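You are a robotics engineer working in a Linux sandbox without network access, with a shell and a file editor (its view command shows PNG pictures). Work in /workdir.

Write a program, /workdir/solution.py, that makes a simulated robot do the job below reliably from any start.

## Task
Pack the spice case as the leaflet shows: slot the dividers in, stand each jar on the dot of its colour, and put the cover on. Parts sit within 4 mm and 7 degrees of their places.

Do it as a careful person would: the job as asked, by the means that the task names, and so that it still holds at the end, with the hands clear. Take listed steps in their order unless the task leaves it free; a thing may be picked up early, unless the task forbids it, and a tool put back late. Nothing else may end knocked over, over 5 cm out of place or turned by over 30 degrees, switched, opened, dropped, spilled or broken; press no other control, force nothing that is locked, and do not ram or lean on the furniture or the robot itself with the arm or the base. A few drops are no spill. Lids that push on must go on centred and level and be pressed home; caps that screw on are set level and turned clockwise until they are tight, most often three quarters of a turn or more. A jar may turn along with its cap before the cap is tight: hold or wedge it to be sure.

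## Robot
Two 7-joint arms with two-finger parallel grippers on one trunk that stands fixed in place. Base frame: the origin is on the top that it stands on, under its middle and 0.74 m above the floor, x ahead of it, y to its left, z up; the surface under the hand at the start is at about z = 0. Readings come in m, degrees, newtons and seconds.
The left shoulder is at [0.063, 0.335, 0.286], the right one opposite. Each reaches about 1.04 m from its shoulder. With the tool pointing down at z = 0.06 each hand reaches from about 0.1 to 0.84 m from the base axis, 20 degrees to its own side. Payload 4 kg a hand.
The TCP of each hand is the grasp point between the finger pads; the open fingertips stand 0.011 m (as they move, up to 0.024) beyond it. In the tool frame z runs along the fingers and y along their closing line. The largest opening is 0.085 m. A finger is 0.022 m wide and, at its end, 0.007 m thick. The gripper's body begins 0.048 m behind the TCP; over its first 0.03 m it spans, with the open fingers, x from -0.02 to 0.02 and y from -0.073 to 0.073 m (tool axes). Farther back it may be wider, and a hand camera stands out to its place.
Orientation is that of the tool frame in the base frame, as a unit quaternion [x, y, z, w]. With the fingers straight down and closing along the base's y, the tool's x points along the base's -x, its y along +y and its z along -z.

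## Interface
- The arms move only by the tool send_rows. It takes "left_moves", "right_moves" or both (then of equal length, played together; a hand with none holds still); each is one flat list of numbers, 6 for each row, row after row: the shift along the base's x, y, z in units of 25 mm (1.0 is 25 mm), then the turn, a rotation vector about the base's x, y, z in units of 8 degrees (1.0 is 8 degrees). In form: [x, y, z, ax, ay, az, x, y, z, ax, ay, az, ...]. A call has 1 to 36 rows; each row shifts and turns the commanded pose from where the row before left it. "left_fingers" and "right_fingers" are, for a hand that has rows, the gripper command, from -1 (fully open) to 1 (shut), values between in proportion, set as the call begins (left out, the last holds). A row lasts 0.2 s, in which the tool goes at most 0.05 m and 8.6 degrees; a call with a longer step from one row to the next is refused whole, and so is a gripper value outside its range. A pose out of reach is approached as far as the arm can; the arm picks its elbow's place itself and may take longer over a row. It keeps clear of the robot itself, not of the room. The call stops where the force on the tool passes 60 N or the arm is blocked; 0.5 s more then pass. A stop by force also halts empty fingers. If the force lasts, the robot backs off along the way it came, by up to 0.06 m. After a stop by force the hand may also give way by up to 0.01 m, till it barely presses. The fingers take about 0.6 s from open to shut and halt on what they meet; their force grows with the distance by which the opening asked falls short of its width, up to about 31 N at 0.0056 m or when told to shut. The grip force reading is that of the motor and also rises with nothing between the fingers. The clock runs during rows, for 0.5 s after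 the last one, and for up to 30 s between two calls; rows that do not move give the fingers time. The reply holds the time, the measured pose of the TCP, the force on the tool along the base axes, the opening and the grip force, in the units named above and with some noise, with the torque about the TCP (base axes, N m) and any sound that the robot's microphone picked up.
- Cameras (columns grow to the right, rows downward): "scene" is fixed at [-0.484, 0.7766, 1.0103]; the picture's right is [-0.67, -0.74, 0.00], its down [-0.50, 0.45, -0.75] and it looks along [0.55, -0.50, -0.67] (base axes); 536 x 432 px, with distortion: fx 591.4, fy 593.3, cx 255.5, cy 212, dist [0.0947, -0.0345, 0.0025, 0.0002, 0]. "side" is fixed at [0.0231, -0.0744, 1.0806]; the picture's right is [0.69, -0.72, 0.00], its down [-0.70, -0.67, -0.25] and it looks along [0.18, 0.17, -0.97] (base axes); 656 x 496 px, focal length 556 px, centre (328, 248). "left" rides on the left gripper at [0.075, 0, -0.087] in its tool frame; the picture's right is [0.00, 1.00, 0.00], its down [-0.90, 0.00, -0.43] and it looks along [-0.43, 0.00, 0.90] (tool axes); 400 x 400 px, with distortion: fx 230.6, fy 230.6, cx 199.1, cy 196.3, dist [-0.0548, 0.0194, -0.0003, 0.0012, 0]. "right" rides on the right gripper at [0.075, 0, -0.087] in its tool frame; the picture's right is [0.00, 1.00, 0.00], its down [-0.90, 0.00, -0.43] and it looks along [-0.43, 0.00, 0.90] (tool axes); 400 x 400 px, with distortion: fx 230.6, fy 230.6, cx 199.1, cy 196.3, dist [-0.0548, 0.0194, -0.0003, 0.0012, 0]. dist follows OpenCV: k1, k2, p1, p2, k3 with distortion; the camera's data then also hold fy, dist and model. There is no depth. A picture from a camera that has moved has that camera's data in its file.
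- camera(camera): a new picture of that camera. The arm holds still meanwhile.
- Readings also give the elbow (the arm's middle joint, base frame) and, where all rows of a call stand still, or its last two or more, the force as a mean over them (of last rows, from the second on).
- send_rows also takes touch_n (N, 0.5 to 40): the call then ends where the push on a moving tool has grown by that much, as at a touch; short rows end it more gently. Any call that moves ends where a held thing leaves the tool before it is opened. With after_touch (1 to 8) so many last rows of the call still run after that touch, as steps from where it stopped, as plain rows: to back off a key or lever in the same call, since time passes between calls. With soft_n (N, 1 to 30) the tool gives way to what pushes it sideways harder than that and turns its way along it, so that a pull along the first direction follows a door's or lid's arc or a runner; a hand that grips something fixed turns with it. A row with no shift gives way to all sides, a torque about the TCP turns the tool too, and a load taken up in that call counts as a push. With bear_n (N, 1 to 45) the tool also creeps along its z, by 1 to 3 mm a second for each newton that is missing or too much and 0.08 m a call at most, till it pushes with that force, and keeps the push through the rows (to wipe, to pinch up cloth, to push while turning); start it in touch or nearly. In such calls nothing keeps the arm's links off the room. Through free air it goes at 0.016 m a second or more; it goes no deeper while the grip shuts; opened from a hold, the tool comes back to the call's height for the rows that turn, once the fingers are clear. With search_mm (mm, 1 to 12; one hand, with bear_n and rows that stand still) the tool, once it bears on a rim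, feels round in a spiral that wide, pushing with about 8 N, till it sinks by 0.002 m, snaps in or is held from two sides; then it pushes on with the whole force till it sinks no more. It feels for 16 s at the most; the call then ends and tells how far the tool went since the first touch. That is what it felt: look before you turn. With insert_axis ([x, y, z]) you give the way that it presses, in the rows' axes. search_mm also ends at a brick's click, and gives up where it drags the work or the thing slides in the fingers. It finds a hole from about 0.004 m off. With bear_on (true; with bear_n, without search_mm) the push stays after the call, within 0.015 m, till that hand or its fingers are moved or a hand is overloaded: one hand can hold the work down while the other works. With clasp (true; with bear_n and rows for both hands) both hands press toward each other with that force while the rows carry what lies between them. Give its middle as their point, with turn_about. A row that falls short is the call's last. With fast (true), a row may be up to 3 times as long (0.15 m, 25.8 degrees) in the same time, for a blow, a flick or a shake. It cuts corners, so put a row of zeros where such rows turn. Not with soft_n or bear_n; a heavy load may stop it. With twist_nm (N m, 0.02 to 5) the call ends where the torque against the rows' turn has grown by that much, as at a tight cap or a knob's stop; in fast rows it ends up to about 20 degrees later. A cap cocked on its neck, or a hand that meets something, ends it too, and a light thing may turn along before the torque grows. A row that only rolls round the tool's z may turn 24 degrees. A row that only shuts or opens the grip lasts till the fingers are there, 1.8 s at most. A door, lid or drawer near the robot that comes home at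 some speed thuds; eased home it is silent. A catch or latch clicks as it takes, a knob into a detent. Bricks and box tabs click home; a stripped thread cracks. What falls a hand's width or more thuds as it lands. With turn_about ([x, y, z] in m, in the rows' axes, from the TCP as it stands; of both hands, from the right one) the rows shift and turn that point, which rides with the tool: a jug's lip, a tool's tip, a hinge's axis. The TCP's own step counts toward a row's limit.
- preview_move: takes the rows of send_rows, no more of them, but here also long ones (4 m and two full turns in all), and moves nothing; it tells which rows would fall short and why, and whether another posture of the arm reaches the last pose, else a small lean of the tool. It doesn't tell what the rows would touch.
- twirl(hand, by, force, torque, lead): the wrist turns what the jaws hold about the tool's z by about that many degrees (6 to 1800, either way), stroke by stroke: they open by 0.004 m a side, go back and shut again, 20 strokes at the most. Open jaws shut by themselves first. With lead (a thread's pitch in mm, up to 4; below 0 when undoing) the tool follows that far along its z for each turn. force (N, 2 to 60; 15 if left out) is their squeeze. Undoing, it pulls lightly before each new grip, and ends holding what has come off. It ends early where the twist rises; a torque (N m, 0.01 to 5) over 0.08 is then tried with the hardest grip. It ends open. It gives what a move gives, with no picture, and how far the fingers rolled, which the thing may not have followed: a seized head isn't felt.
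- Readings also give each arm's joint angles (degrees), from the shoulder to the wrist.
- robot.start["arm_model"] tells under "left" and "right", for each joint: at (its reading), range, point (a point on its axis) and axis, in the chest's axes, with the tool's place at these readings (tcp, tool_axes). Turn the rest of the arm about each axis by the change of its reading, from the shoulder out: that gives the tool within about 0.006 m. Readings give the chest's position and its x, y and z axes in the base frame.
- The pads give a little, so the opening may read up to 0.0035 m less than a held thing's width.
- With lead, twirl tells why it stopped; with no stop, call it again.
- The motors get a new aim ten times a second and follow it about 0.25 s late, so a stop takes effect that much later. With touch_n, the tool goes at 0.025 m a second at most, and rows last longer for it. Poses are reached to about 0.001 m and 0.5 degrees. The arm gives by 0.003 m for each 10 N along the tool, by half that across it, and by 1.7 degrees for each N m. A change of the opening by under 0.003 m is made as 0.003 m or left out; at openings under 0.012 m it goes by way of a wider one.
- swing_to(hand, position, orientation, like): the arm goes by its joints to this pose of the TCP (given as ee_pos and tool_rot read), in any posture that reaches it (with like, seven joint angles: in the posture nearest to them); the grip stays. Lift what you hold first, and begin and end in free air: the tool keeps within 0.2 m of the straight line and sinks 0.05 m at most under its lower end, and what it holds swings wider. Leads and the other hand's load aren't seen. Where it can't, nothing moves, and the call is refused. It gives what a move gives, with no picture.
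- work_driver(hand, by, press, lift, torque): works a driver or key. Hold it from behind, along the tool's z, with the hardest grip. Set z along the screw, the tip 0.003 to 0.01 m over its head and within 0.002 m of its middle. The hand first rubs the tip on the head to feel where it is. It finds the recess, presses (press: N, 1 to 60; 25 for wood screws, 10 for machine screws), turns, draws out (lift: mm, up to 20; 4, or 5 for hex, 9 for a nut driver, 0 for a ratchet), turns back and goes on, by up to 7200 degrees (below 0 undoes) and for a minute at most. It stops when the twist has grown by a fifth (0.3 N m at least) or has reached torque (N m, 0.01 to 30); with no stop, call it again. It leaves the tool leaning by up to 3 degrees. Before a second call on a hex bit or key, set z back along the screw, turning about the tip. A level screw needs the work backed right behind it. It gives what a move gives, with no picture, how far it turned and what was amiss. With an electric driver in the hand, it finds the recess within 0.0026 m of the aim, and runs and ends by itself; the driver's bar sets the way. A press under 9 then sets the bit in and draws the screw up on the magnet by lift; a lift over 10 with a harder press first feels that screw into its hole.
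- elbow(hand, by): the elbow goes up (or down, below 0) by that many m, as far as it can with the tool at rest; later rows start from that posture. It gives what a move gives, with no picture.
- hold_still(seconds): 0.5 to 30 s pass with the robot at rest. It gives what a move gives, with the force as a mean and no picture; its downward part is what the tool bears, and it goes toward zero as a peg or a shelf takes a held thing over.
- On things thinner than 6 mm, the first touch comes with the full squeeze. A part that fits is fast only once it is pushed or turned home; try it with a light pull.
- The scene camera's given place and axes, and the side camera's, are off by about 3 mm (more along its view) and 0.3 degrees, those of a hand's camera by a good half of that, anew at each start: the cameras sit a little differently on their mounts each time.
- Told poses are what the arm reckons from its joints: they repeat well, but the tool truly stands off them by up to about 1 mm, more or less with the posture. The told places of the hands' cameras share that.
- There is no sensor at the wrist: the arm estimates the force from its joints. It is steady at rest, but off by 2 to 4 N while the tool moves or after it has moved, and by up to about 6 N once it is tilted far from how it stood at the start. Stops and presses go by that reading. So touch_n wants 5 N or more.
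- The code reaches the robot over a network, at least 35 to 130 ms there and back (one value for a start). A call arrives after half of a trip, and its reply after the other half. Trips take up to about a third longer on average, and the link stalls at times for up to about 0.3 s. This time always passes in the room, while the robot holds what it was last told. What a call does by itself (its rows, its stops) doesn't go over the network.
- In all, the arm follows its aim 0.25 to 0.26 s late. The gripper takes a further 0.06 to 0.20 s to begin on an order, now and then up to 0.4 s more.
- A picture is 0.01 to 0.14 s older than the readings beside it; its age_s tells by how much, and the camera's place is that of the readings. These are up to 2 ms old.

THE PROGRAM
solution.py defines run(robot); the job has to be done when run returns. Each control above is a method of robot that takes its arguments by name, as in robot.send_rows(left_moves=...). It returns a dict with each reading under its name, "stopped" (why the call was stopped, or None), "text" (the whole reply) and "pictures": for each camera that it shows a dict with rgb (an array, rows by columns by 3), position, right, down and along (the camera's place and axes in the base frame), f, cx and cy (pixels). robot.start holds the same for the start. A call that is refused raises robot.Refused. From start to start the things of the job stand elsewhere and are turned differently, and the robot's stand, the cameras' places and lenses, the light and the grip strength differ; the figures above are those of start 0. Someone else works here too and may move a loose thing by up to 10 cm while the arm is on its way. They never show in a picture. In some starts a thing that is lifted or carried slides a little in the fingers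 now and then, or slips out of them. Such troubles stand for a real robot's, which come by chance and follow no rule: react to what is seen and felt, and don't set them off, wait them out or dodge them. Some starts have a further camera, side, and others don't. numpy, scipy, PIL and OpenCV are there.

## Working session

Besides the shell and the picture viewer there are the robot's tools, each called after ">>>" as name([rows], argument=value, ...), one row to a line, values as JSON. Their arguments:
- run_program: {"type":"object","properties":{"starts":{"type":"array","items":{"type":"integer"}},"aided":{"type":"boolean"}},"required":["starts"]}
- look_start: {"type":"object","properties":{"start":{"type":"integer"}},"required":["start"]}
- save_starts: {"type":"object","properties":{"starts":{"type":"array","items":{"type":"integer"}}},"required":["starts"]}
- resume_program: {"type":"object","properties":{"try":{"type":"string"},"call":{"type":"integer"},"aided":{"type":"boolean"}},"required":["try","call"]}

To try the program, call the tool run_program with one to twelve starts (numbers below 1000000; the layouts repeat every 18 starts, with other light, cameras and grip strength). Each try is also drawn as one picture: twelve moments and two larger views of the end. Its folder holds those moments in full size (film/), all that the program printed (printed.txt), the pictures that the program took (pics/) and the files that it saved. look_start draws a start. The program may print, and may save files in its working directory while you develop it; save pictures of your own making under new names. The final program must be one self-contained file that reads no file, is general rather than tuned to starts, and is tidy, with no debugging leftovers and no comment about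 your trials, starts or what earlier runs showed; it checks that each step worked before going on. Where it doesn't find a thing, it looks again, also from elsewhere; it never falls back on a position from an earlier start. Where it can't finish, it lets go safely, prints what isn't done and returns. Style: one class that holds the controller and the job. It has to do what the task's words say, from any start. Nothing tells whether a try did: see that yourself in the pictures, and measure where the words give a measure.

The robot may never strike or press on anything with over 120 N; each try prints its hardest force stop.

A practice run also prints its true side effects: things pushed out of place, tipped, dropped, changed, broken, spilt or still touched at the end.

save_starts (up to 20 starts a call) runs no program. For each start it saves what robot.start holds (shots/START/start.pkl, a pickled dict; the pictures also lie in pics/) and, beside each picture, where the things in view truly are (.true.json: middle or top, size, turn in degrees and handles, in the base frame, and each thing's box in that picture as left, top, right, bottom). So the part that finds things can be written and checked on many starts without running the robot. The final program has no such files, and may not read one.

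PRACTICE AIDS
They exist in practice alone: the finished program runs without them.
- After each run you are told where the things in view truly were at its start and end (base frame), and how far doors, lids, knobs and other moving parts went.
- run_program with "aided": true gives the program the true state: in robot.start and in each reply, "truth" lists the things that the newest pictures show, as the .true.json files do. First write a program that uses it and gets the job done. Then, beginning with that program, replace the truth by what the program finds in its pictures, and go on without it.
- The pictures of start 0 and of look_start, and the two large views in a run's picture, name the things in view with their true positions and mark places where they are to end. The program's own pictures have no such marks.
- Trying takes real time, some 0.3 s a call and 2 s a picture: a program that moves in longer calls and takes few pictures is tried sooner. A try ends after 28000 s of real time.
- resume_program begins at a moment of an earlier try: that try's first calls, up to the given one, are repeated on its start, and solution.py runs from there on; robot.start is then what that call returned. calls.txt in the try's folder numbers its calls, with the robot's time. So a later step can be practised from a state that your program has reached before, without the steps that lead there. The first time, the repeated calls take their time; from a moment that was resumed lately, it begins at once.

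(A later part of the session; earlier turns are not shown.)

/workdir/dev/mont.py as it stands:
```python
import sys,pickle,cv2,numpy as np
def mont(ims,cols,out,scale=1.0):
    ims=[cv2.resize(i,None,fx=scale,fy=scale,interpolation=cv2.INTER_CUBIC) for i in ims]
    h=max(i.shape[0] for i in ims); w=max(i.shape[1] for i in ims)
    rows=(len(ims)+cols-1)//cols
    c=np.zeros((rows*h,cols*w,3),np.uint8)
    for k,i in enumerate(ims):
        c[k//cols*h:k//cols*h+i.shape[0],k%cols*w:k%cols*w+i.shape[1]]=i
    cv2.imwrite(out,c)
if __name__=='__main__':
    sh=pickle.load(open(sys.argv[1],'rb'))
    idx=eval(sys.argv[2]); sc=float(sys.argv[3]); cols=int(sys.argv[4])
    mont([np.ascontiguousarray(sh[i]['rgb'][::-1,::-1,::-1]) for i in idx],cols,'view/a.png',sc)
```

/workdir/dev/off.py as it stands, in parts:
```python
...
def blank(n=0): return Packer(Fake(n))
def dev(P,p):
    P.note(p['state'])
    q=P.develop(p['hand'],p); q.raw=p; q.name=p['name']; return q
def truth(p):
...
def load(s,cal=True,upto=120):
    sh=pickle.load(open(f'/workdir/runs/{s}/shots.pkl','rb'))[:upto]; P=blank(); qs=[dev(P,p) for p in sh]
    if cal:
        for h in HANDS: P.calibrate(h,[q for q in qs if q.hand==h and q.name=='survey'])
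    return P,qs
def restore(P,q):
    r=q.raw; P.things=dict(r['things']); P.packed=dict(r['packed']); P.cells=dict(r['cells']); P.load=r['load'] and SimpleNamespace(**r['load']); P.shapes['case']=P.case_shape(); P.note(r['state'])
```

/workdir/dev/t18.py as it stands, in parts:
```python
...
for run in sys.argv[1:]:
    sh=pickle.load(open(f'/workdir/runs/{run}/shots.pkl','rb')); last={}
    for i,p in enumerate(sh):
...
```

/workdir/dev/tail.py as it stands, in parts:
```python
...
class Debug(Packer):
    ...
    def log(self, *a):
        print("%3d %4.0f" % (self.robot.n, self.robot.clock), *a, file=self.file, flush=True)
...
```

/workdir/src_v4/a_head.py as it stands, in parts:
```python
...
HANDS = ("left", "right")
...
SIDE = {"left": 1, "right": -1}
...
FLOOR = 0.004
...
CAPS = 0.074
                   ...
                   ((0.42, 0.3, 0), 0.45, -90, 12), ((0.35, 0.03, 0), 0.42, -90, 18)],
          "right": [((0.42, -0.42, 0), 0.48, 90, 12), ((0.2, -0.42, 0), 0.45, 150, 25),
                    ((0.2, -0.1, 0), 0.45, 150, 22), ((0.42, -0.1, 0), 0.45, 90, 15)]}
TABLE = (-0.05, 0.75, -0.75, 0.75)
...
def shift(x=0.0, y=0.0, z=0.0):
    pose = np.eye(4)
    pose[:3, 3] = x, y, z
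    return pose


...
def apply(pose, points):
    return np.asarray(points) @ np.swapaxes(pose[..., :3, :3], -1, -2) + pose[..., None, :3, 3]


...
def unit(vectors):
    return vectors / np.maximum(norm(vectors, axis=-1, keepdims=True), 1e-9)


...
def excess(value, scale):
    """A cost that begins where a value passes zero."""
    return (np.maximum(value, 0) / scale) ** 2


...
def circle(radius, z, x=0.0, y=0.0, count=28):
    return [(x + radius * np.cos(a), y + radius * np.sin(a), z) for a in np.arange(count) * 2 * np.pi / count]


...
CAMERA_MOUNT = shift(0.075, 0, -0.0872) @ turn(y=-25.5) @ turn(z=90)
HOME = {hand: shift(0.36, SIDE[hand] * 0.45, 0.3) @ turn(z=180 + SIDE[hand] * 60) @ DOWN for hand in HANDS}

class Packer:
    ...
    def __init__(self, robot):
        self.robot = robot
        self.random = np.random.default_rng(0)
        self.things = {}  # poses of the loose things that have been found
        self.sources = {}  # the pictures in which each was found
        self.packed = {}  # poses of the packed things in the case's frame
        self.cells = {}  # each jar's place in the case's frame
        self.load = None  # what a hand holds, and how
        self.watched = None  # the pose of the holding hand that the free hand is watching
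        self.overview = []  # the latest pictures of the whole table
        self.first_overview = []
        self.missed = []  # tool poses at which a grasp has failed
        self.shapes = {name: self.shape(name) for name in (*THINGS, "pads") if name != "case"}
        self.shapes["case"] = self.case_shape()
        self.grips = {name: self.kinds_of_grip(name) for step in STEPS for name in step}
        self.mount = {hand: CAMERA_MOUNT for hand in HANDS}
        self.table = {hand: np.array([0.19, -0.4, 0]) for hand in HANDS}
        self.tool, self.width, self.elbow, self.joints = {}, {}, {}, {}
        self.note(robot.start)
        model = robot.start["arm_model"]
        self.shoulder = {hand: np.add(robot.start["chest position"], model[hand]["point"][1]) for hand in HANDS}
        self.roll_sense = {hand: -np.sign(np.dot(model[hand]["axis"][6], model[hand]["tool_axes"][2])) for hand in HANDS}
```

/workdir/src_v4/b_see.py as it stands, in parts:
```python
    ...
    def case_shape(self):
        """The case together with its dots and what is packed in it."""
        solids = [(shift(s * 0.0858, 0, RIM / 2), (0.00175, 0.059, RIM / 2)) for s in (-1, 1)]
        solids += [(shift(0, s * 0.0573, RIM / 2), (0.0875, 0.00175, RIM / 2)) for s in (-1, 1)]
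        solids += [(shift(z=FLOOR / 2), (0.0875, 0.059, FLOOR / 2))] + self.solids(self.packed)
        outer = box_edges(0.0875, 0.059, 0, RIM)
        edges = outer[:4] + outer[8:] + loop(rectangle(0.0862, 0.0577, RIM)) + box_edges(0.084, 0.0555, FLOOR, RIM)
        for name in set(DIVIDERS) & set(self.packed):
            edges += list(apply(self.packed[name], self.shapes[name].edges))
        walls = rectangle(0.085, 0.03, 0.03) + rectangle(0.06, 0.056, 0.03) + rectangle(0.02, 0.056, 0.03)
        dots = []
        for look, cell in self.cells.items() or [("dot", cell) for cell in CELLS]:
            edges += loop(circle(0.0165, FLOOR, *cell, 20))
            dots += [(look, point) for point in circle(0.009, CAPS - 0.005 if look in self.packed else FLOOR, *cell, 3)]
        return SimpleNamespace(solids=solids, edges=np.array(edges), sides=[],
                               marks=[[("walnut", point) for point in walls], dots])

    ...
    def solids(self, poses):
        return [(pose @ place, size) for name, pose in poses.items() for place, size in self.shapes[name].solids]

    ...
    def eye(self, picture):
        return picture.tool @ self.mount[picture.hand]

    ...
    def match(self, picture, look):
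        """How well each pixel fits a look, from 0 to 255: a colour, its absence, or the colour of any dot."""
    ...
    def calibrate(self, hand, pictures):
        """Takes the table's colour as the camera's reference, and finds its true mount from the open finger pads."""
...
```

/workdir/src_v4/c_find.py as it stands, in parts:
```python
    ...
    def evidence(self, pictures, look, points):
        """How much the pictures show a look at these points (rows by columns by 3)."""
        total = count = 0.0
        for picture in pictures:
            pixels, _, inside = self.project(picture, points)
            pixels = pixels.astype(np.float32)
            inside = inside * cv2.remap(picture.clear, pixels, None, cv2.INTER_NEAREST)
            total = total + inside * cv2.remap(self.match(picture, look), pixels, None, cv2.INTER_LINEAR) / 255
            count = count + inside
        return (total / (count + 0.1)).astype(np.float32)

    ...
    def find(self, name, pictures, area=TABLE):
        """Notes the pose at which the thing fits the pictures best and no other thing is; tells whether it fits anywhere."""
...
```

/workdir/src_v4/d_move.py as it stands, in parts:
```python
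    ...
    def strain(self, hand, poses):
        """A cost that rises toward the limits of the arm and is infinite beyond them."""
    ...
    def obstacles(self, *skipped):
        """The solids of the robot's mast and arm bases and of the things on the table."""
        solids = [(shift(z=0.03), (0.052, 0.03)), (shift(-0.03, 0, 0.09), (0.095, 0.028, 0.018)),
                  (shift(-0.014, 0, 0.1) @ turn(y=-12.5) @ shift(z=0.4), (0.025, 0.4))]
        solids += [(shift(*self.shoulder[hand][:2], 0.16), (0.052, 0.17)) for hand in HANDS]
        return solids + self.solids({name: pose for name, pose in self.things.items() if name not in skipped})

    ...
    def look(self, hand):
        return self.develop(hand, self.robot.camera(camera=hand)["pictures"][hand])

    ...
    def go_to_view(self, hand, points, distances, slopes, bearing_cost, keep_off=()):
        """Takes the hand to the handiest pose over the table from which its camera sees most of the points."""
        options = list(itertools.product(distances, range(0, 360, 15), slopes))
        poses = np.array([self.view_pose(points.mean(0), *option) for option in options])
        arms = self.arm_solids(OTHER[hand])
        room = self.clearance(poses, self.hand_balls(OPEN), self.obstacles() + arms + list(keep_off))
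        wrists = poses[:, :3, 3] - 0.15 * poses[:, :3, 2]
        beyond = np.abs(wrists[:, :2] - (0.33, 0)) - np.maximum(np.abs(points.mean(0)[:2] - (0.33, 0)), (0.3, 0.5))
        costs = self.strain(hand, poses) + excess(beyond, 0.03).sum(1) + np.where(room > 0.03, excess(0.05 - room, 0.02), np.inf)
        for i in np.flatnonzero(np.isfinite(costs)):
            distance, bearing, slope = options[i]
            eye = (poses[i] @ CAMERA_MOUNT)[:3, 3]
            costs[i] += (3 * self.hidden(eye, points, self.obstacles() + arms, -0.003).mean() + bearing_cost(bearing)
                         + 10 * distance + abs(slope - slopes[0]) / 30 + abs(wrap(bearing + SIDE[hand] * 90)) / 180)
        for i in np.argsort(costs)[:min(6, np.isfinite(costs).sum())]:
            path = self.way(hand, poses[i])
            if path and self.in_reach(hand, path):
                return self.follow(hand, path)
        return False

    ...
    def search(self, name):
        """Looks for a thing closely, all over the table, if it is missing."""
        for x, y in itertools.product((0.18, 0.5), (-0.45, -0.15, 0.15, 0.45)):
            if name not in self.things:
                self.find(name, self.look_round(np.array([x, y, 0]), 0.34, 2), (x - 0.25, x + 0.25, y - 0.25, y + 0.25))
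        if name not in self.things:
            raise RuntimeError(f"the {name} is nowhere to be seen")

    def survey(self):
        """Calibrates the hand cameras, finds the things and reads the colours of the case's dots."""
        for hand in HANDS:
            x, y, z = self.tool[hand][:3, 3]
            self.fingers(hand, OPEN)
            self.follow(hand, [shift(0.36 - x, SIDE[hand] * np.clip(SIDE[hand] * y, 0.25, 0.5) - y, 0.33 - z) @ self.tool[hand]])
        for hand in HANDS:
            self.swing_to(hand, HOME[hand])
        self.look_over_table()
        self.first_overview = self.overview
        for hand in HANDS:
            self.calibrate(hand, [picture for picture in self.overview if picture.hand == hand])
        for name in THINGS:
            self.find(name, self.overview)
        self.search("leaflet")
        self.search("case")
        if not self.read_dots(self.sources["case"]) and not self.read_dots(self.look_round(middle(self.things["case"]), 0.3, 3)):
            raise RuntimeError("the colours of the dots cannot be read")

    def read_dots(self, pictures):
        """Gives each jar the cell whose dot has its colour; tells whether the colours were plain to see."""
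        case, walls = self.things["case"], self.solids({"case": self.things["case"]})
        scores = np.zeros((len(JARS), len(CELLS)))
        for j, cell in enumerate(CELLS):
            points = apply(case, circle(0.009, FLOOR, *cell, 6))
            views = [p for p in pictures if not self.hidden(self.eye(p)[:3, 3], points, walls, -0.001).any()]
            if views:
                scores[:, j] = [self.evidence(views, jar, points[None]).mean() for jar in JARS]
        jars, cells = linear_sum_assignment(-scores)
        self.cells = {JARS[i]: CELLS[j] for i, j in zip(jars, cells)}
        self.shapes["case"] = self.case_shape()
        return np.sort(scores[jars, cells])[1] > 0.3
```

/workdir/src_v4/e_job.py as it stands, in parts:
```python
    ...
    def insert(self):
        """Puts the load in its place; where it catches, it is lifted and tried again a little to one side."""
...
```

```bash
cd /workdir; python - <<'E'
import re
def sub(f,a,b,n=1):
    s=open(f).read(); assert s.count(a)>=1,(f,a); open(f,'w').write(s.replace(a,b,n))
sub('src/a_head.py','''          "right": [((0.42, -0.42, 0), 0.48, 90, 12), ((0.2, -0.42, 0), 0.45, 150, 25),
                    ((0.2, -0.1, 0), 0.45, 150, 22), ((0.42, -0.1, 0), 0.45, 90, 15)]}''','''          "right": [((0.25, -0.15, 0), 0.44, 105, 30), ((0.4, -0.3, 0), 0.44, -135, 30),
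                    ((0.25, -0.2, 0), 0.44, -90, 30), ((0.35, -0.4, 0), 0.44, -45, 30),
                    ((0.4, -0.45, 0), 0.44, -150, 30)]}''')
sub('src/a_head.py','HOME = {hand: shift(0.36, SIDE[hand] * 0.45, 0.3)','HOME = {hand: shift(0.35, SIDE[hand] * 0.36, 0.3)')
sub('src/a_head.py','''        self.missed = []''','''        self.fences = []  # solids that fill the room beside the table
        self.missed = []''')
sub('src/d_move.py','''        """The solids of the robot's mast and arm bases and of the things on the table."""''','''        """The solids of the robot's mast and arm bases, of the things on the table and of the room beside it."""''')
sub('src/d_move.py','return solids + self.solids({name: pose for name, pose in self.things.items() if name not in skipped})','return solids + self.fences + self.solids({name: pose for name, pose in self.things.items() if name not in skipped})')
sub('src/d_move.py','''        wrists = poses[:, :3, 3] - 0.15 * poses[:, :3, 2]
        beyond = np.abs(wrists[:, :2] - (0.33, 0)) - np.maximum(np.abs(points.mean(0)[:2] - (0.33, 0)), (0.3, 0.5))
        costs = self.strain(hand, poses) + excess(beyond, 0.03).sum(1) + np.where''','''        beyond = np.abs((poses @ shift(z=-0.15))[:, 0, 3] - 0.33) - max(abs(points[:, 0].mean() - 0.33), 0.3)
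        costs = self.strain(hand, poses) + excess(beyond, 0.03) + np.where''')
sub('src/d_move.py','np.clip(SIDE[hand] * y, 0.25, 0.5)','np.clip(SIDE[hand] * y, 0.25, 0.35)')
sub('src/d_move.py','''            self.calibrate(hand, [picture for picture in self.overview if picture.hand == hand])
''','''            self.calibrate(hand, [picture for picture in self.overview if picture.hand == hand])
        self.fences = [self.fence(side) for side in SIDE.values()]
''')
sub('src/d_move.py','''    def read_dots(self, pictures):''','''    def fence(self, side):
        """A solid that begins just past the table's edge on one side."""
        ys = np.arange(0.46, 0.8, 0.005)
        points = np.array([[(x, side * y, 0) for x in np.arange(0.15, 0.6, 0.01)] for y in ys])
        edge = ys[np.argmax(np.cumsum(self.evidence(self.overview, "ground", points).mean(1) - 0.4))]
        return shift(0.3, side * (edge + 0.22), 0.5), (0.6, 0.2, 0.5)

    def read_dots(self, pictures):''')
E
cat > dev/t31.py <<'E'
import sys; sys.path.insert(0,'dev')
from off import *
for run in sys.argv[1:]:
    P,qs=load(run,upto=9); P.overview=[q for q in qs if q.name=='survey']
    P.find('leaflet',P.overview)
    print(run,len(P.overview),'leaflet %.3f'%P.things['leaflet'][1,3],[round(P.fence(s)[0][1,3]-s*0.22-P.things['leaflet'][1,3],3) for s in (1,-1)])
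    ys=np.arange(0.46,0.8,0.02)
    for side in (1,-1): print('  ',P.evidence(P.overview,'ground',np.array([[(x, side * y, 0) for x in np.arange(0.15, 0.6, 0.01)] for y in ys])).mean(1))
E
OMP_NUM_THREADS=1 timeout 500 python dev/t31.py 018_start113 018_start115 018_start116 018_start119 018_start120 018_start122 017_start95 017_start97 017_start98
```

```text
018_start113 8 leaflet 0.120 [np.float64(0.5), np.float64(-0.605)]
   [0.48 0.45 0.47 0.47 0.49 0.54 0.51 0.5  0.48 0.3  0.27 0.18 0.18 0.08 0.   0.   0.  ]
   [0.61 0.54 0.02 0.06 0.06 0.05 0.14 0.19 0.19 0.18 0.11 0.12 0.09 0.03 0.03 0.   0.  ]
018_start115 8 leaflet 0.022 [np.float64(0.488), np.float64(-0.572)]
   [0.9  0.86 0.84 0.38 0.35 0.3  0.18 0.18 0.18 0.2  0.26 0.28 0.28 0.06 0.   0.   0.  ]
   [0.8  0.78 0.92 0.92 0.92 0.08 0.07 0.1  0.11 0.16 0.15 0.14 0.1  0.09 0.08 0.   0.  ]
018_start116 8 leaflet -0.080 [np.float64(0.58), np.float64(-0.56)]
   [0.62 0.48 0.45 0.19 0.24 0.3  0.32 0.34 0.47 0.44 0.34 0.3  0.23 0.05 0.   0.   0.  ]
   [0.59 0.69 0.85 0.9  0.92 0.92 0.92 0.92 0.92 0.92 0.02 0.13 0.12 0.08 0.07 0.   0.  ]
018_start119 8 leaflet 0.110 [np.float64(0.51), np.float64(-0.59)]
   [0.5  0.52 0.52 0.39 0.42 0.53 0.49 0.5  0.41 0.3  0.28 0.18 0.18 0.08 0.   0.   0.  ]
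   [0.51 0.57 0.03 0.06 0.06 0.1  0.19 0.21 0.21 0.17 0.15 0.14 0.08 0.02 0.02 0.   0.  ]
018_start120 8 leaflet 0.021 [np.float64(0.489), np.float64(-0.571)]
   [0.9  0.89 0.79 0.36 0.32 0.25 0.18 0.17 0.17 0.19 0.24 0.25 0.22 0.09 0.   0.   0.  ]
   [0.8  0.77 0.81 0.92 0.91 0.05 0.03 0.03 0.04 0.13 0.12 0.09 0.07 0.07 0.05 0.   0.  ]
018_start122 8 leaflet -0.081 [np.float64(0.581), np.float64(-0.554)]
   [0.62 0.49 0.46 0.19 0.23 0.3  0.32 0.34 0.44 0.44 0.28 0.25 0.19 0.05 0.   0.   0.  ]
   [0.81 0.79 0.74 0.53 0.61 0.79 0.92 0.92 0.92 0.3  0.07 0.12 0.1  0.07 0.06 0.   0.  ]
017_start95 8 leaflet 0.121 [np.float64(0.499), np.float64(-0.601)]
   [0.47 0.41 0.45 0.46 0.48 0.51 0.49 0.5  0.44 0.3  0.27 0.18 0.17 0.06 0.   0.   0.  ]
   [0.46 0.56 0.04 0.08 0.06 0.09 0.18 0.21 0.21 0.14 0.12 0.11 0.07 0.02 0.02 0.   0.  ]
017_start97 8 leaflet 0.021 [np.float64(0.484), np.float64(-0.571)]
   [0.91 0.86 0.84 0.37 0.32 0.3  0.18 0.18 0.18 0.2  0.26 0.28 0.28 0.06 0.   0.   0.  ]
   [0.8  0.78 0.92 0.92 0.92 0.07 0.06 0.12 0.15 0.25 0.16 0.14 0.12 0.1  0.08 0.   0.  ]
017_start98 8 leaflet -0.080 [np.float64(0.585), np.float64(-0.56)]
   [0.6  0.48 0.47 0.18 0.22 0.3  0.31 0.33 0.43 0.39 0.29 0.25 0.2  0.06 0.   0.   0.  ]
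   [0.55 0.62 0.75 0.85 0.92 0.92 0.92 0.92 0.92 0.92 0.05 0.14 0.12 0.08 0.06 0.   0.  ]
```

```bash
cd /workdir; python - <<'E'
import re,glob,numpy as np
# colour and quality of the case in reviews, right fits against wrong ones
good=[];bad=[]
for f in sorted(glob.glob('runs/01[0-8]*/log.txt')):
    for l in open(f):
        m=re.search(r'^\s*(\d+)\s+\d+\s+refine case .*q (\S+) c (\S+) n (\d+) .*err \[(.*?)\] tilt \S+ yaw (\S+)',l)
        if m:
            e=np.linalg.norm(np.fromstring(m[5],sep=' ')); (good if e<4 and abs(float(m[6]))<2 else bad).append((float(m[2]),float(m[3]),int(m[4]),int(m[1]),f[5:17]))
print(len(good),len(bad))
print('low good',sorted(good,key=lambda g:g[0]+g[1])[:25])
print('low q good',sorted(good,key=lambda g:g[0])[:10])
print('high bad',sorted(bad,key=lambda g:-g[0])[:12])
E
```

```text
213 162
low good [(0.57, 0.3, 3480, 203, '016_start87/'), (0.57, 0.3, 3479, 203, '016_start87/'), (0.55, 0.4, 2115, 365, '018_start113'), (0.55, 0.4, 2115, 365, '018_start113'), (0.64, 0.33, 2312, 277, '012_start84/'), (0.64, 0.33, 2311, 277, '012_start84/'), (0.56, 0.41, 2052, 254, '018_start113'), (0.56, 0.41, 2053, 254, '018_start113'), (0.56, 0.42, 2432, 294, '016_start86/'), (0.56, 0.42, 2432, 294, '016_start86/'), (0.57, 0.41, 2526, 372, '016_start86/'), (0.58, 0.4, 2518, 414, '016_start86/'), (0.63, 0.36, 3317, 306, '017_start95/'), (0.63, 0.36, 3317, 306, '017_start95/'), (0.55, 0.45, 2473, 257, '016_start86/'), (0.57, 0.43, 2476, 330, '016_start86/'), (0.64, 0.36, 3516, 225, '016_start92/'), (0.64, 0.36, 3516, 225, '016_start92/'), (0.58, 0.42, 2625, 302, '017_start86/'), (0.6, 0.41, 2007, 244, '011_start52/'), (0.56, 0.45, 2638, 221, '016_start86/'), (0.62, 0.39, 3295, 323, '017_start101'), (0.62, 0.39, 3344, 395, '017_start101'), (0.58, 0.43, 1575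, 267, '017_start86/'), (0.58, 0.43, 2663, 344, '017_start86/')]
low q good [(0.55, 0.45, 2473, 257, '016_start86/'), (0.55, 0.4, 2115, 365, '018_start113'), (0.55, 0.4, 2115, 365, '018_start113'), (0.56, 0.46, 2701, 110, '016_start86/'), (0.56, 0.46, 2625, 147, '016_start86/'), (0.56, 0.46, 2470, 183, '016_start86/'), (0.56, 0.45, 2638, 221, '016_start86/'), (0.56, 0.42, 2432, 294, '016_start86/'), (0.56, 0.42, 2432, 294, '016_start86/'), (0.56, 0.41, 2052, 254, '018_start113')]
high bad [(0.53, 0.32, 1342, 24, '011_start60/'), (0.53, 0.32, 1342, 24, '011_start60/'), (0.53, 0.32, 1339, 24, '012_start60/'), (0.53, 0.32, 1339, 24, '012_start60/'), (0.52, 0.32, 1337, 24, '014_start60/'), (0.52, 0.32, 1337, 24, '014_start60/'), (0.51, 0.32, 1333, 24, '015_start60/'), (0.51, 0.32, 1331, 24, '015_start60/'), (0.5, 0.46, 1283, 24, '011_start57/'), (0.5, 0.43, 1464, 24, '011_start60/'), (0.5, 0.43, 1464, 24, '011_start60/'), (0.5, 0.44, 1462, 24, '012_start60/')]
```

```bash
cd /workdir; cat > dev/ed.py <<'E'
def sub(f,a,b,n=1):
    f='/workdir/src/'+f if '/' not in f else f
    s=open(f).read(); assert s.count(a)>=1,(f,a); open(f,'w').write(s.replace(a,b,n))
E
cat > dev/t32.py <<'E'
# re-find the case (forgotten) from review and survey pictures
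import sys; sys.path.insert(0,'dev')
from off import *
for run in sys.argv[1:]:
    sh=pickle.load(open(f'/workdir/runs/{run}/shots.pkl','rb')); P=blank()
    groups=[]; 
    for i,p in enumerate(sh):
        k='survey' if p['name']=='survey' else 'review' if 'review' in p['name'] else None
        if k and groups and groups[-1][1]==k and groups[-1][2][-1]==i-1 and len(groups[-1][2])<12: groups[-1][2].append(i)
        elif k: groups.append([i,k,[i]])
    for g,(i0,k,idx) in enumerate(groups[:4]):
        qs=[dev(P,sh[i]) for i in idx]
        if k=='survey':
            for h in HANDS: P.calibrate(h,[q for q in qs if q.hand==h])
        else:
            restore(P,qs[-1]); qs=qs[-3:]+qs[:-3]
        T=[truth(sh[i])[0].get('case') for i in idx]; T=[t for t in T if t is not None][-1]
        old=P.things.pop('case',None)
        res=[]; orig=P.refine
        def spy(n,pose,pics):
            r=orig(n,pose,pics); res.append(r); return r
        P.refine=spy; t=time.time(); ok=P.find('case',qs); del P.refine
        b=P.things.get('case')
        print(run,k,i0,len(P.packed),ok, ok and 'err %.1f'%(1000*norm(b[:2,3]-T[:2,3])), ok and old is not None and 'flip %d'%(b[:3,0]@old[:3,0]<0), ' '.join('%.2f/%.2f'%(r.quality,r.colour) for r in res[:4]),len(res),flush=True)
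E
R="016_start87 018_start113 012_start84 016_start86 017_start95 016_start92 011_start52 017_start101 018_start115 018_start119 015_start60 011_start57"; cat dev/both.sh; timeout 570 dev/both.sh dev/t32.py $R
```

```text
#!/bin/bash
# usage: both.sh script args... : splits args over two processes
cd /workdir/dev; s=$1; shift; a=(); b=(); i=0
for x in "$@"; do if (( i++ % 2 )); then b+=("$x"); else a+=("$x"); fi; done
OMP_NUM_THREADS=1 python $s "${a[@]}" > /tmp/a.txt 2>&1 &
if (( ${#b[@]} )); then OMP_NUM_THREADS=1 python $s "${b[@]}" > /tmp/b.txt 2>&1; else : > /tmp/b.txt; fi; wait; cat /tmp/a.txt /tmp/b.txt
python3.13: can't open file '/workdir/dev/dev/t32.py': [Errno 2] No such file or directory
python3.13: can't open file '/workdir/dev/dev/t32.py': [Errno 2] No such file or directory
```

```bash
cd /workdir; R="016_start87 018_start113 012_start84 016_start86 017_start95 016_start92 011_start52 017_start101 018_start115 018_start119 015_start60 011_start57"; timeout 570 dev/both.sh t32.py $R
```

```text
016_start87 survey 0 0 True err 0.4 False 0.71/0.74 0.70/0.73 0.44/0.47 3
016_start87 review 10 0 True err 0.3 flip 0 0.68/0.69 0.31/0.26 0.31/0.27 3
016_start87 review 33 1 True err 0.5 flip 0 0.60/0.47 1
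016_start87 review 46 2 False False False 0.57/0.30 1
012_start84 survey 0 0 True err 1.4 False 0.70/0.69 0.70/0.69 0.42/0.46 3
012_start84 review 10 0 True err 1.3 flip 0 0.69/0.64 0.29/0.24 2
012_start84 review 35 0 True err 1.1 flip 0 0.64/0.55 1
012_start84 review 48 1 True err 0.8 flip 0 0.64/0.49 1
017_start95 survey 0 0 True err 1.4 False 0.72/0.73 0.72/0.73 0.37/0.50 3
017_start95 review 10 0 True err 1.1 flip 0 0.66/0.56 0.27/0.24 0.24/0.21 0.29/0.26 8
017_start95 review 25 0 True err 1.2 False 0.72/0.74 0.28/0.26 0.23/0.21 3
017_start95 review 42 1 True err 0.6 flip 0 0.66/0.48 0.25/0.24 0.25/0.24 0.30/0.25 6
011_start52 survey 0 0 True err 0.7 False 0.71/0.63 0.71/0.63 0.44/0.43 3
011_start52 review 57 5 True err 0.5 flip 0 0.60/0.41 0.28/0.27 0.30/0.24 0.47/0.24 4
011_start52 review 70 5 True err 0.5 flip 0 0.60/0.43 0.29/0.25 0.27/0.20 0.47/0.24 4
018_start115 survey 0 0 True err 0.3 False 0.70/0.73 0.70/0.73 0.46/0.50 3
018_start115 review 30 2 True err 0.4 flip 0 0.63/0.44 1
018_start115 review 43 2 True err 0.4 flip 0 0.63/0.42 1
018_start115 review 90 6 True err 1.3 flip 0 0.64/0.51 0.29/0.27 0.30/0.28 0.31/0.25 7
015_start60 survey 0 0 True err 1.1 False 0.74/0.55 0.74/0.55 0.48/0.40 0.47/0.42 16
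015_start60 review 8 0 True err 0.9 flip 0 0.73/0.52 0.29/0.25 2
015_start60 review 20 0 True err 1.1 flip 0 0.73/0.55 0.29/0.23 2
018_start113 survey 0 0 True err 0.8 False 0.68/0.67 0.68/0.67 0.29/0.49 3
018_start113 review 63 5 False False False 0.56/0.41 0.25/0.27 0.27/0.23 0.23/0.25 16
018_start113 review 101 5 False False False 0.55/0.40 0.30/0.30 2
016_start86 survey 0 0 True err 1.6 False 0.65/0.62 0.65/0.62 0.43/0.40 3
016_start86 review 10 0 True err 58.2 flip 0 0.57/0.45 0.30/0.32 0.26/0.21 3
016_start86 review 22 0 False False False 0.54/0.44 1
016_start86 review 34 0 False False False 0.53/0.42 0.38/0.25 0.24/0.27 3
016_start92 survey 0 0 True err 0.5 False 0.72/0.72 0.72/0.72 0.50/0.49 3
016_start92 review 10 0 True err 0.5 flip 0 0.72/0.72 0.30/0.27 2
016_start92 review 37 1 True err 0.0 flip 0 0.66/0.50 1
016_start92 review 50 2 False False False 0.64/0.36 1
017_start101 survey 0 0 True err 2.3 False 0.71/0.71 0.71/0.72 0.37/0.52 3
017_start101 review 10 0 True err 2.0 flip 0 0.63/0.56 0.21/0.25 0.26/0.25 0.24/0.21 10
017_start101 review 25 0 True err 0.4 False 0.76/0.72 0.23/0.29 0.26/0.27 3
017_start101 review 42 1 True err 2.3 flip 0 0.66/0.47 0.22/0.29 0.26/0.30 0.23/0.21 9
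018_start119 survey 0 0 True err 0.7 False 0.71/0.64 0.71/0.62 0.35/0.46 3
018_start119 review 64 6 True err 1.0 flip 0 0.63/0.47 0.23/0.21 0.25/0.19 0.29/0.22 11
018_start119 review 77 6 True err 1.0 flip 0 0.64/0.48 0.28/0.22 0.31/0.25 0.27/0.26 7
018_start119 review 90 6 True err 1.4 flip 0 0.61/0.41 0.30/0.34 0.23/0.24 0.29/0.30 11
011_start57 survey 0 0 True err 1.1 False 0.76/0.67 0.76/0.67 0.50/0.46 3
011_start57 review 75 5 True err 0.6 flip 0 0.69/0.46 0.31/0.37 0.32/0.27 0.26/0.30 16
011_start57 review 107 5 True err 0.7 flip 0 0.69/0.47 0.32/0.27 0.31/0.33 0.30/0.27 12
011_start57 review 139 5 True err 0.7 flip 0 0.69/0.47 0.32/0.34 0.31/0.33 0.31/0.26 12
```

```bash
cd /workdir; python - <<'E'
import sys; sys.path.insert(0,'dev')
from ed import sub
sub('c_find.py','''        """How much the pictures show a look at these points (rows by columns by 3)."""
        total = count = 0.0
''','''        """How much the pictures show a look at points (rows by columns by 3); a deep look counts in steep views."""
        total = count = 0.0
''')
sub('c_find.py','''            total = total + inside * cv2.remap(self.match(picture, look), pixels''','''            if look.startswith("deep "):
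                inside = inside * 2 * unit(self.eye(picture)[:3, 3] - points)[..., 2] ** 12
            total = total + inside * cv2.remap(self.match(picture, look.removeprefix("deep ")), pixels''')
sub('b_see.py','''            dots += [(look, point) for point in circle(0.009, CAPS - 0.005 if look in self.packed else FLOOR, *cell, 3)]''',
'''            look, height = (look, CAPS - 0.005) if look in self.packed else ("deep " + look, FLOOR)
            dots += [(look, point) for point in circle(0.009, height, *cell, 3)]''')
s=open('dev/t32.py').read()
s=s.replace("len(res),flush","len(res),[round(float(np.mean([P.evidence(qs, l, apply(res[0].pose, [[pt]])) for l, pt in gr])),2) for gr in P.shapes['case'].marks],flush")
open('dev/t32.py','w').write(s)
E
R="016_start87 018_start113 012_start84 016_start86 017_start95 016_start92 011_start52 017_start101 018_start115 018_start119 015_start60 011_start57"; timeout 570 dev/both.sh t32.py $R
```

```text
016_start87 survey 0 0 True err 0.4 False 0.71/0.83 0.70/0.81 0.44/0.51 3 [0.78, 0.89]
016_start87 review 10 0 True err 0.3 flip 0 0.68/0.77 0.31/0.27 0.43/0.24 3 [0.71, 0.84]
016_start87 review 33 1 True err 0.5 flip 0 0.60/0.53 0.40/0.25 0.40/0.25 0.31/0.30 7 [0.82, 0.35]
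016_start87 review 46 2 False False False 0.57/0.37 1 [0.77, 0.17]
012_start84 survey 0 0 True err 1.4 False 0.70/0.79 0.70/0.78 0.42/0.52 3 [0.84, 0.74]
012_start84 review 10 0 True err 1.3 flip 0 0.69/0.78 0.28/0.32 0.29/0.32 3 [0.84, 0.71]
012_start84 review 35 0 True err 1.1 flip 0 0.64/0.68 0.27/0.28 0.29/0.32 3 [0.85, 0.55]
012_start84 review 48 1 True err 0.8 flip 0 0.64/0.64 0.29/0.38 0.35/0.27 3 [0.89, 0.46]
017_start95 survey 0 0 True err 1.4 False 0.72/0.78 0.72/0.78 0.37/0.51 3 [0.74, 0.83]
017_start95 review 10 0 True err 1.1 flip 0 0.66/0.65 0.30/0.25 0.27/0.23 3 [0.71, 0.6]
017_start95 review 25 0 True err 1.2 False 0.72/0.75 0.26/0.25 0.28/0.25 3 [0.62, 0.9]
017_start95 review 42 1 True err 0.6 flip 0 0.66/0.62 0.25/0.22 0.28/0.18 3 [0.71, 0.55]
011_start52 survey 0 0 True err 0.7 False 0.71/0.70 0.71/0.70 0.44/0.47 3 [0.55, 0.89]
011_start52 review 57 5 True err 0.5 flip 0 0.60/0.46 0.28/0.27 0.29/0.24 0.47/0.24 4 [0.53, 0.41]
011_start52 review 70 5 True err 0.5 flip 0 0.60/0.49 0.28/0.25 0.28/0.21 0.47/0.24 4 [0.56, 0.42]
018_start115 survey 0 0 True err 0.3 False 0.70/0.77 0.70/0.78 0.47/0.51 3 [0.75, 0.8]
018_start115 review 30 2 True err 0.4 flip 0 0.63/0.54 0.28/0.26 2 [0.79, 0.37]
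018_start115 review 43 2 True err 0.4 flip 0 0.63/0.53 0.28/0.24 2 [0.79, 0.36]
018_start115 review 90 6 True err 1.3 flip 0 0.64/0.54 0.31/0.28 0.29/0.27 0.30/0.26 9 [0.55, 0.53]
015_start60 survey 0 0 True err 1.1 False 0.74/0.56 0.73/0.56 0.48/0.42 0.48/0.42 16 [0.47, 0.68]
015_start60 review 8 0 True err 0.9 flip 0 0.73/0.55 0.29/0.27 2 [0.42, 0.73]
015_start60 review 20 0 True err 1.1 flip 0 0.73/0.56 0.29/0.24 2 [0.44, 0.72]
018_start113 survey 0 0 True err 0.8 False 0.68/0.73 0.68/0.73 0.29/0.49 3 [0.64, 0.83]
018_start113 review 63 5 True err 0.4 flip 0 0.56/0.47 0.28/0.26 0.26/0.26 0.26/0.20 16 [0.45, 0.5]
018_start113 review 101 5 True err 1.0 flip 0 0.55/0.46 0.30/0.31 2 [0.44, 0.48]
016_start86 survey 0 0 True err 1.6 False 0.65/0.71 0.65/0.71 0.43/0.46 3 [0.62, 0.81]
016_start86 review 10 0 True err 58.2 flip 0 0.57/0.49 0.26/0.24 0.30/0.34 3 [0.52, 0.47]
016_start86 review 22 0 True err 58.6 flip 0 0.54/0.51 0.27/0.27 0.27/0.26 0.26/0.26 6 [0.56, 0.46]
016_start86 review 34 0 True err 57.1 flip 0 0.53/0.52 0.25/0.33 0.37/0.29 0.38/0.29 10 [0.59, 0.45]
016_start92 survey 0 0 True err 0.5 False 0.72/0.85 0.72/0.85 0.50/0.56 3 [0.8, 0.9]
016_start92 review 10 0 True err 0.5 flip 0 0.72/0.81 0.30/0.30 0.28/0.34 3 [0.77, 0.86]
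016_start92 review 37 1 True err 0.0 flip 0 0.66/0.61 0.32/0.23 2 [0.75, 0.5]
016_start92 review 50 2 True err 0.4 flip 0 0.64/0.46 1 [0.75, 0.28]
017_start101 survey 0 0 True err 2.3 False 0.71/0.80 0.71/0.78 0.37/0.53 3 [0.72, 0.88]
017_start101 review 10 0 True err 2.0 flip 0 0.63/0.62 0.28/0.27 0.22/0.26 0.30/0.24 15 [0.7, 0.54]
017_start101 review 25 0 True err 0.4 False 0.76/0.78 0.28/0.29 0.22/0.26 3 [0.69, 0.88]
017_start101 review 42 1 True err 2.3 flip 0 0.66/0.58 0.23/0.27 0.29/0.27 0.26/0.28 9 [0.6, 0.56]
018_start119 survey 0 0 True err 0.7 False 0.71/0.71 0.71/0.70 0.35/0.47 3 [0.57, 0.89]
018_start119 review 64 6 True err 1.0 flip 0 0.63/0.52 0.29/0.24 0.28/0.19 0.23/0.21 11 [0.45, 0.6]
018_start119 review 77 6 True err 1.0 flip 0 0.64/0.52 0.30/0.26 0.27/0.25 0.29/0.22 7 [0.47, 0.58]
018_start119 review 90 6 True err 1.4 flip 0 0.61/0.48 0.29/0.26 0.28/0.28 0.29/0.31 12 [0.45, 0.5]
011_start57 survey 0 0 True err 1.1 False 0.76/0.79 0.76/0.79 0.50/0.54 3 [0.73, 0.86]
011_start57 review 75 5 True err 0.6 flip 0 0.69/0.49 0.31/0.38 0.32/0.27 0.30/0.30 8 [0.59, 0.41]
011_start57 review 107 5 True err 0.7 flip 0 0.69/0.50 0.32/0.28 0.32/0.38 0.31/0.28 9 [0.61, 0.41]
011_start57 review 139 5 True err 0.7 flip 0 0.69/0.50 0.32/0.38 0.32/0.38 0.29/0.22 9 [0.61, 0.41]
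```

```bash
cd /workdir; grep -E "refine case|REVIEW|INJECT" runs/016_start86/log.txt | cut -c1-150 | head -14; python - <<'E'
import pickle
sh=pickle.load(open('/workdir/runs/016_start86/shots.pkl','rb'))
for i in range(6,24): print(i,sh[i]['name'],[(t['centre'],t['yaw']) for t in sh[i]['truth'] if t['name']=='spice case'])
E
```

```text
 24   53     refine case [0, 1, 2] q 0.65 c 0.62 n 1471 (0.366 -0.051 0.025 t0 y-172) err [ 1.5 -0.4 -0.4] tilt 0 yaw -0.4
 24   53     refine case [0, 1, 2] q 0.65 c 0.62 n 1471 (0.366 -0.051 0.025 t0 y8) err [ 1.6 -0.4 -0.4] tilt 0 yaw -0.4
 24   53     refine case [0, 1, 2] q 0.43 c 0.40 n 1500 (0.341 -0.083 0.025 t0 y98) err [-22.8 -32.5  -0.3] tilt 0 yaw +89.7
 39   95 INJECT long divider 13 16 [ 0.36 -0.03  0.15]
 44  104 REVIEW long divider [ 0.36 -0.03  0.14]
 72  148     refine case [18, 19, 20] q 0.57 c 0.45 n 2631 (0.365 -0.051 0.025 t0 y-172) err [ 0.6  0.1 -0.2] tilt 0 yaw -0.5
 81  198 REVIEW long divider [ 0.31 -0.06  0.03]
110  249     refine case [29, 30, 31] q 0.34 c 0.08 n 2537 (0.368 -0.069 0.024 t0 y-168) err [53.5 11.2 -0.9] tilt 0 yaw +0.3
110  249     refine case [29, 30, 31] q 0.56 c 0.46 n 2701 (0.314 -0.080 0.025 t0 y-168) err [-0.2 -0.1 -0.4] tilt 0 yaw -0.0
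110  249     refine case [29, 30, 31] q 0.26 c 0.24 n 2468 (0.315 -0.112 0.025 t0 y-138) err [  0.8 -32.2   0.3] tilt 0 yaw +29.9
110  249     refine case [29, 30, 31] q 0.25 c 0.22 n 2699 (0.319 -0.102 0.026 t0 y168) err [  5.3 -22.1   0.6] tilt 0 yaw -24.2
117  289 REVIEW long divider [ 0.26 -0.09  0.03]
147  342     refine case [40, 41, 42] q 0.37 c 0.08 n 2593 (0.317 -0.093 0.025 t0 y-165) err [55.3 15.3 -0.2] tilt 0 yaw +0.3
147  342     refine case [40, 41, 42] q 0.56 c 0.46 n 2625 (0.263 -0.108 0.025 t0 y-165) err [ 0.6  0.5 -0.3] tilt 0 yaw +0.2
6 survey [([0.364, -0.051, 0.025], -172.0)]
7 survey [([0.364, -0.051, 0.025], -172.0)]
8 take [([0.364, -0.051, 0.025], -172.0)]
9 take [([0.364, -0.051, 0.025], -172.0)]
10 insert/aim/review [([0.364, -0.051, 0.025], -172.0)]
11 insert/aim/review [([0.364, -0.051, 0.025], -172.0)]
12 insert/aim/review [([0.364, -0.051, 0.025], -172.0)]
13 insert/aim/review [([0.364, -0.051, 0.025], -172.0)]
14 insert/aim/review [([0.364, -0.051, 0.025], -172.0)]
15 insert/aim/review [([0.364, -0.051, 0.025], -172.0)]
16 insert/aim/review [([0.364, -0.051, 0.025], -172.0)]
17 insert/aim/review [([0.364, -0.051, 0.025], -172.0)]
18 insert/aim/review/look_round [([0.364, -0.051, 0.025], -172.0)]
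19 insert/aim/review/look_round [([0.364, -0.051, 0.025], -172.0)]
20 insert/aim/review/look_round [([0.364, -0.051, 0.025], -172.0)]
21 push/review [([0.314, -0.08, 0.025], -168.0)]
22 push/review [([0.314, -0.08, 0.025], -168.0)]
23 push/review [([0.314, -0.08, 0.025], -168.0)]
```

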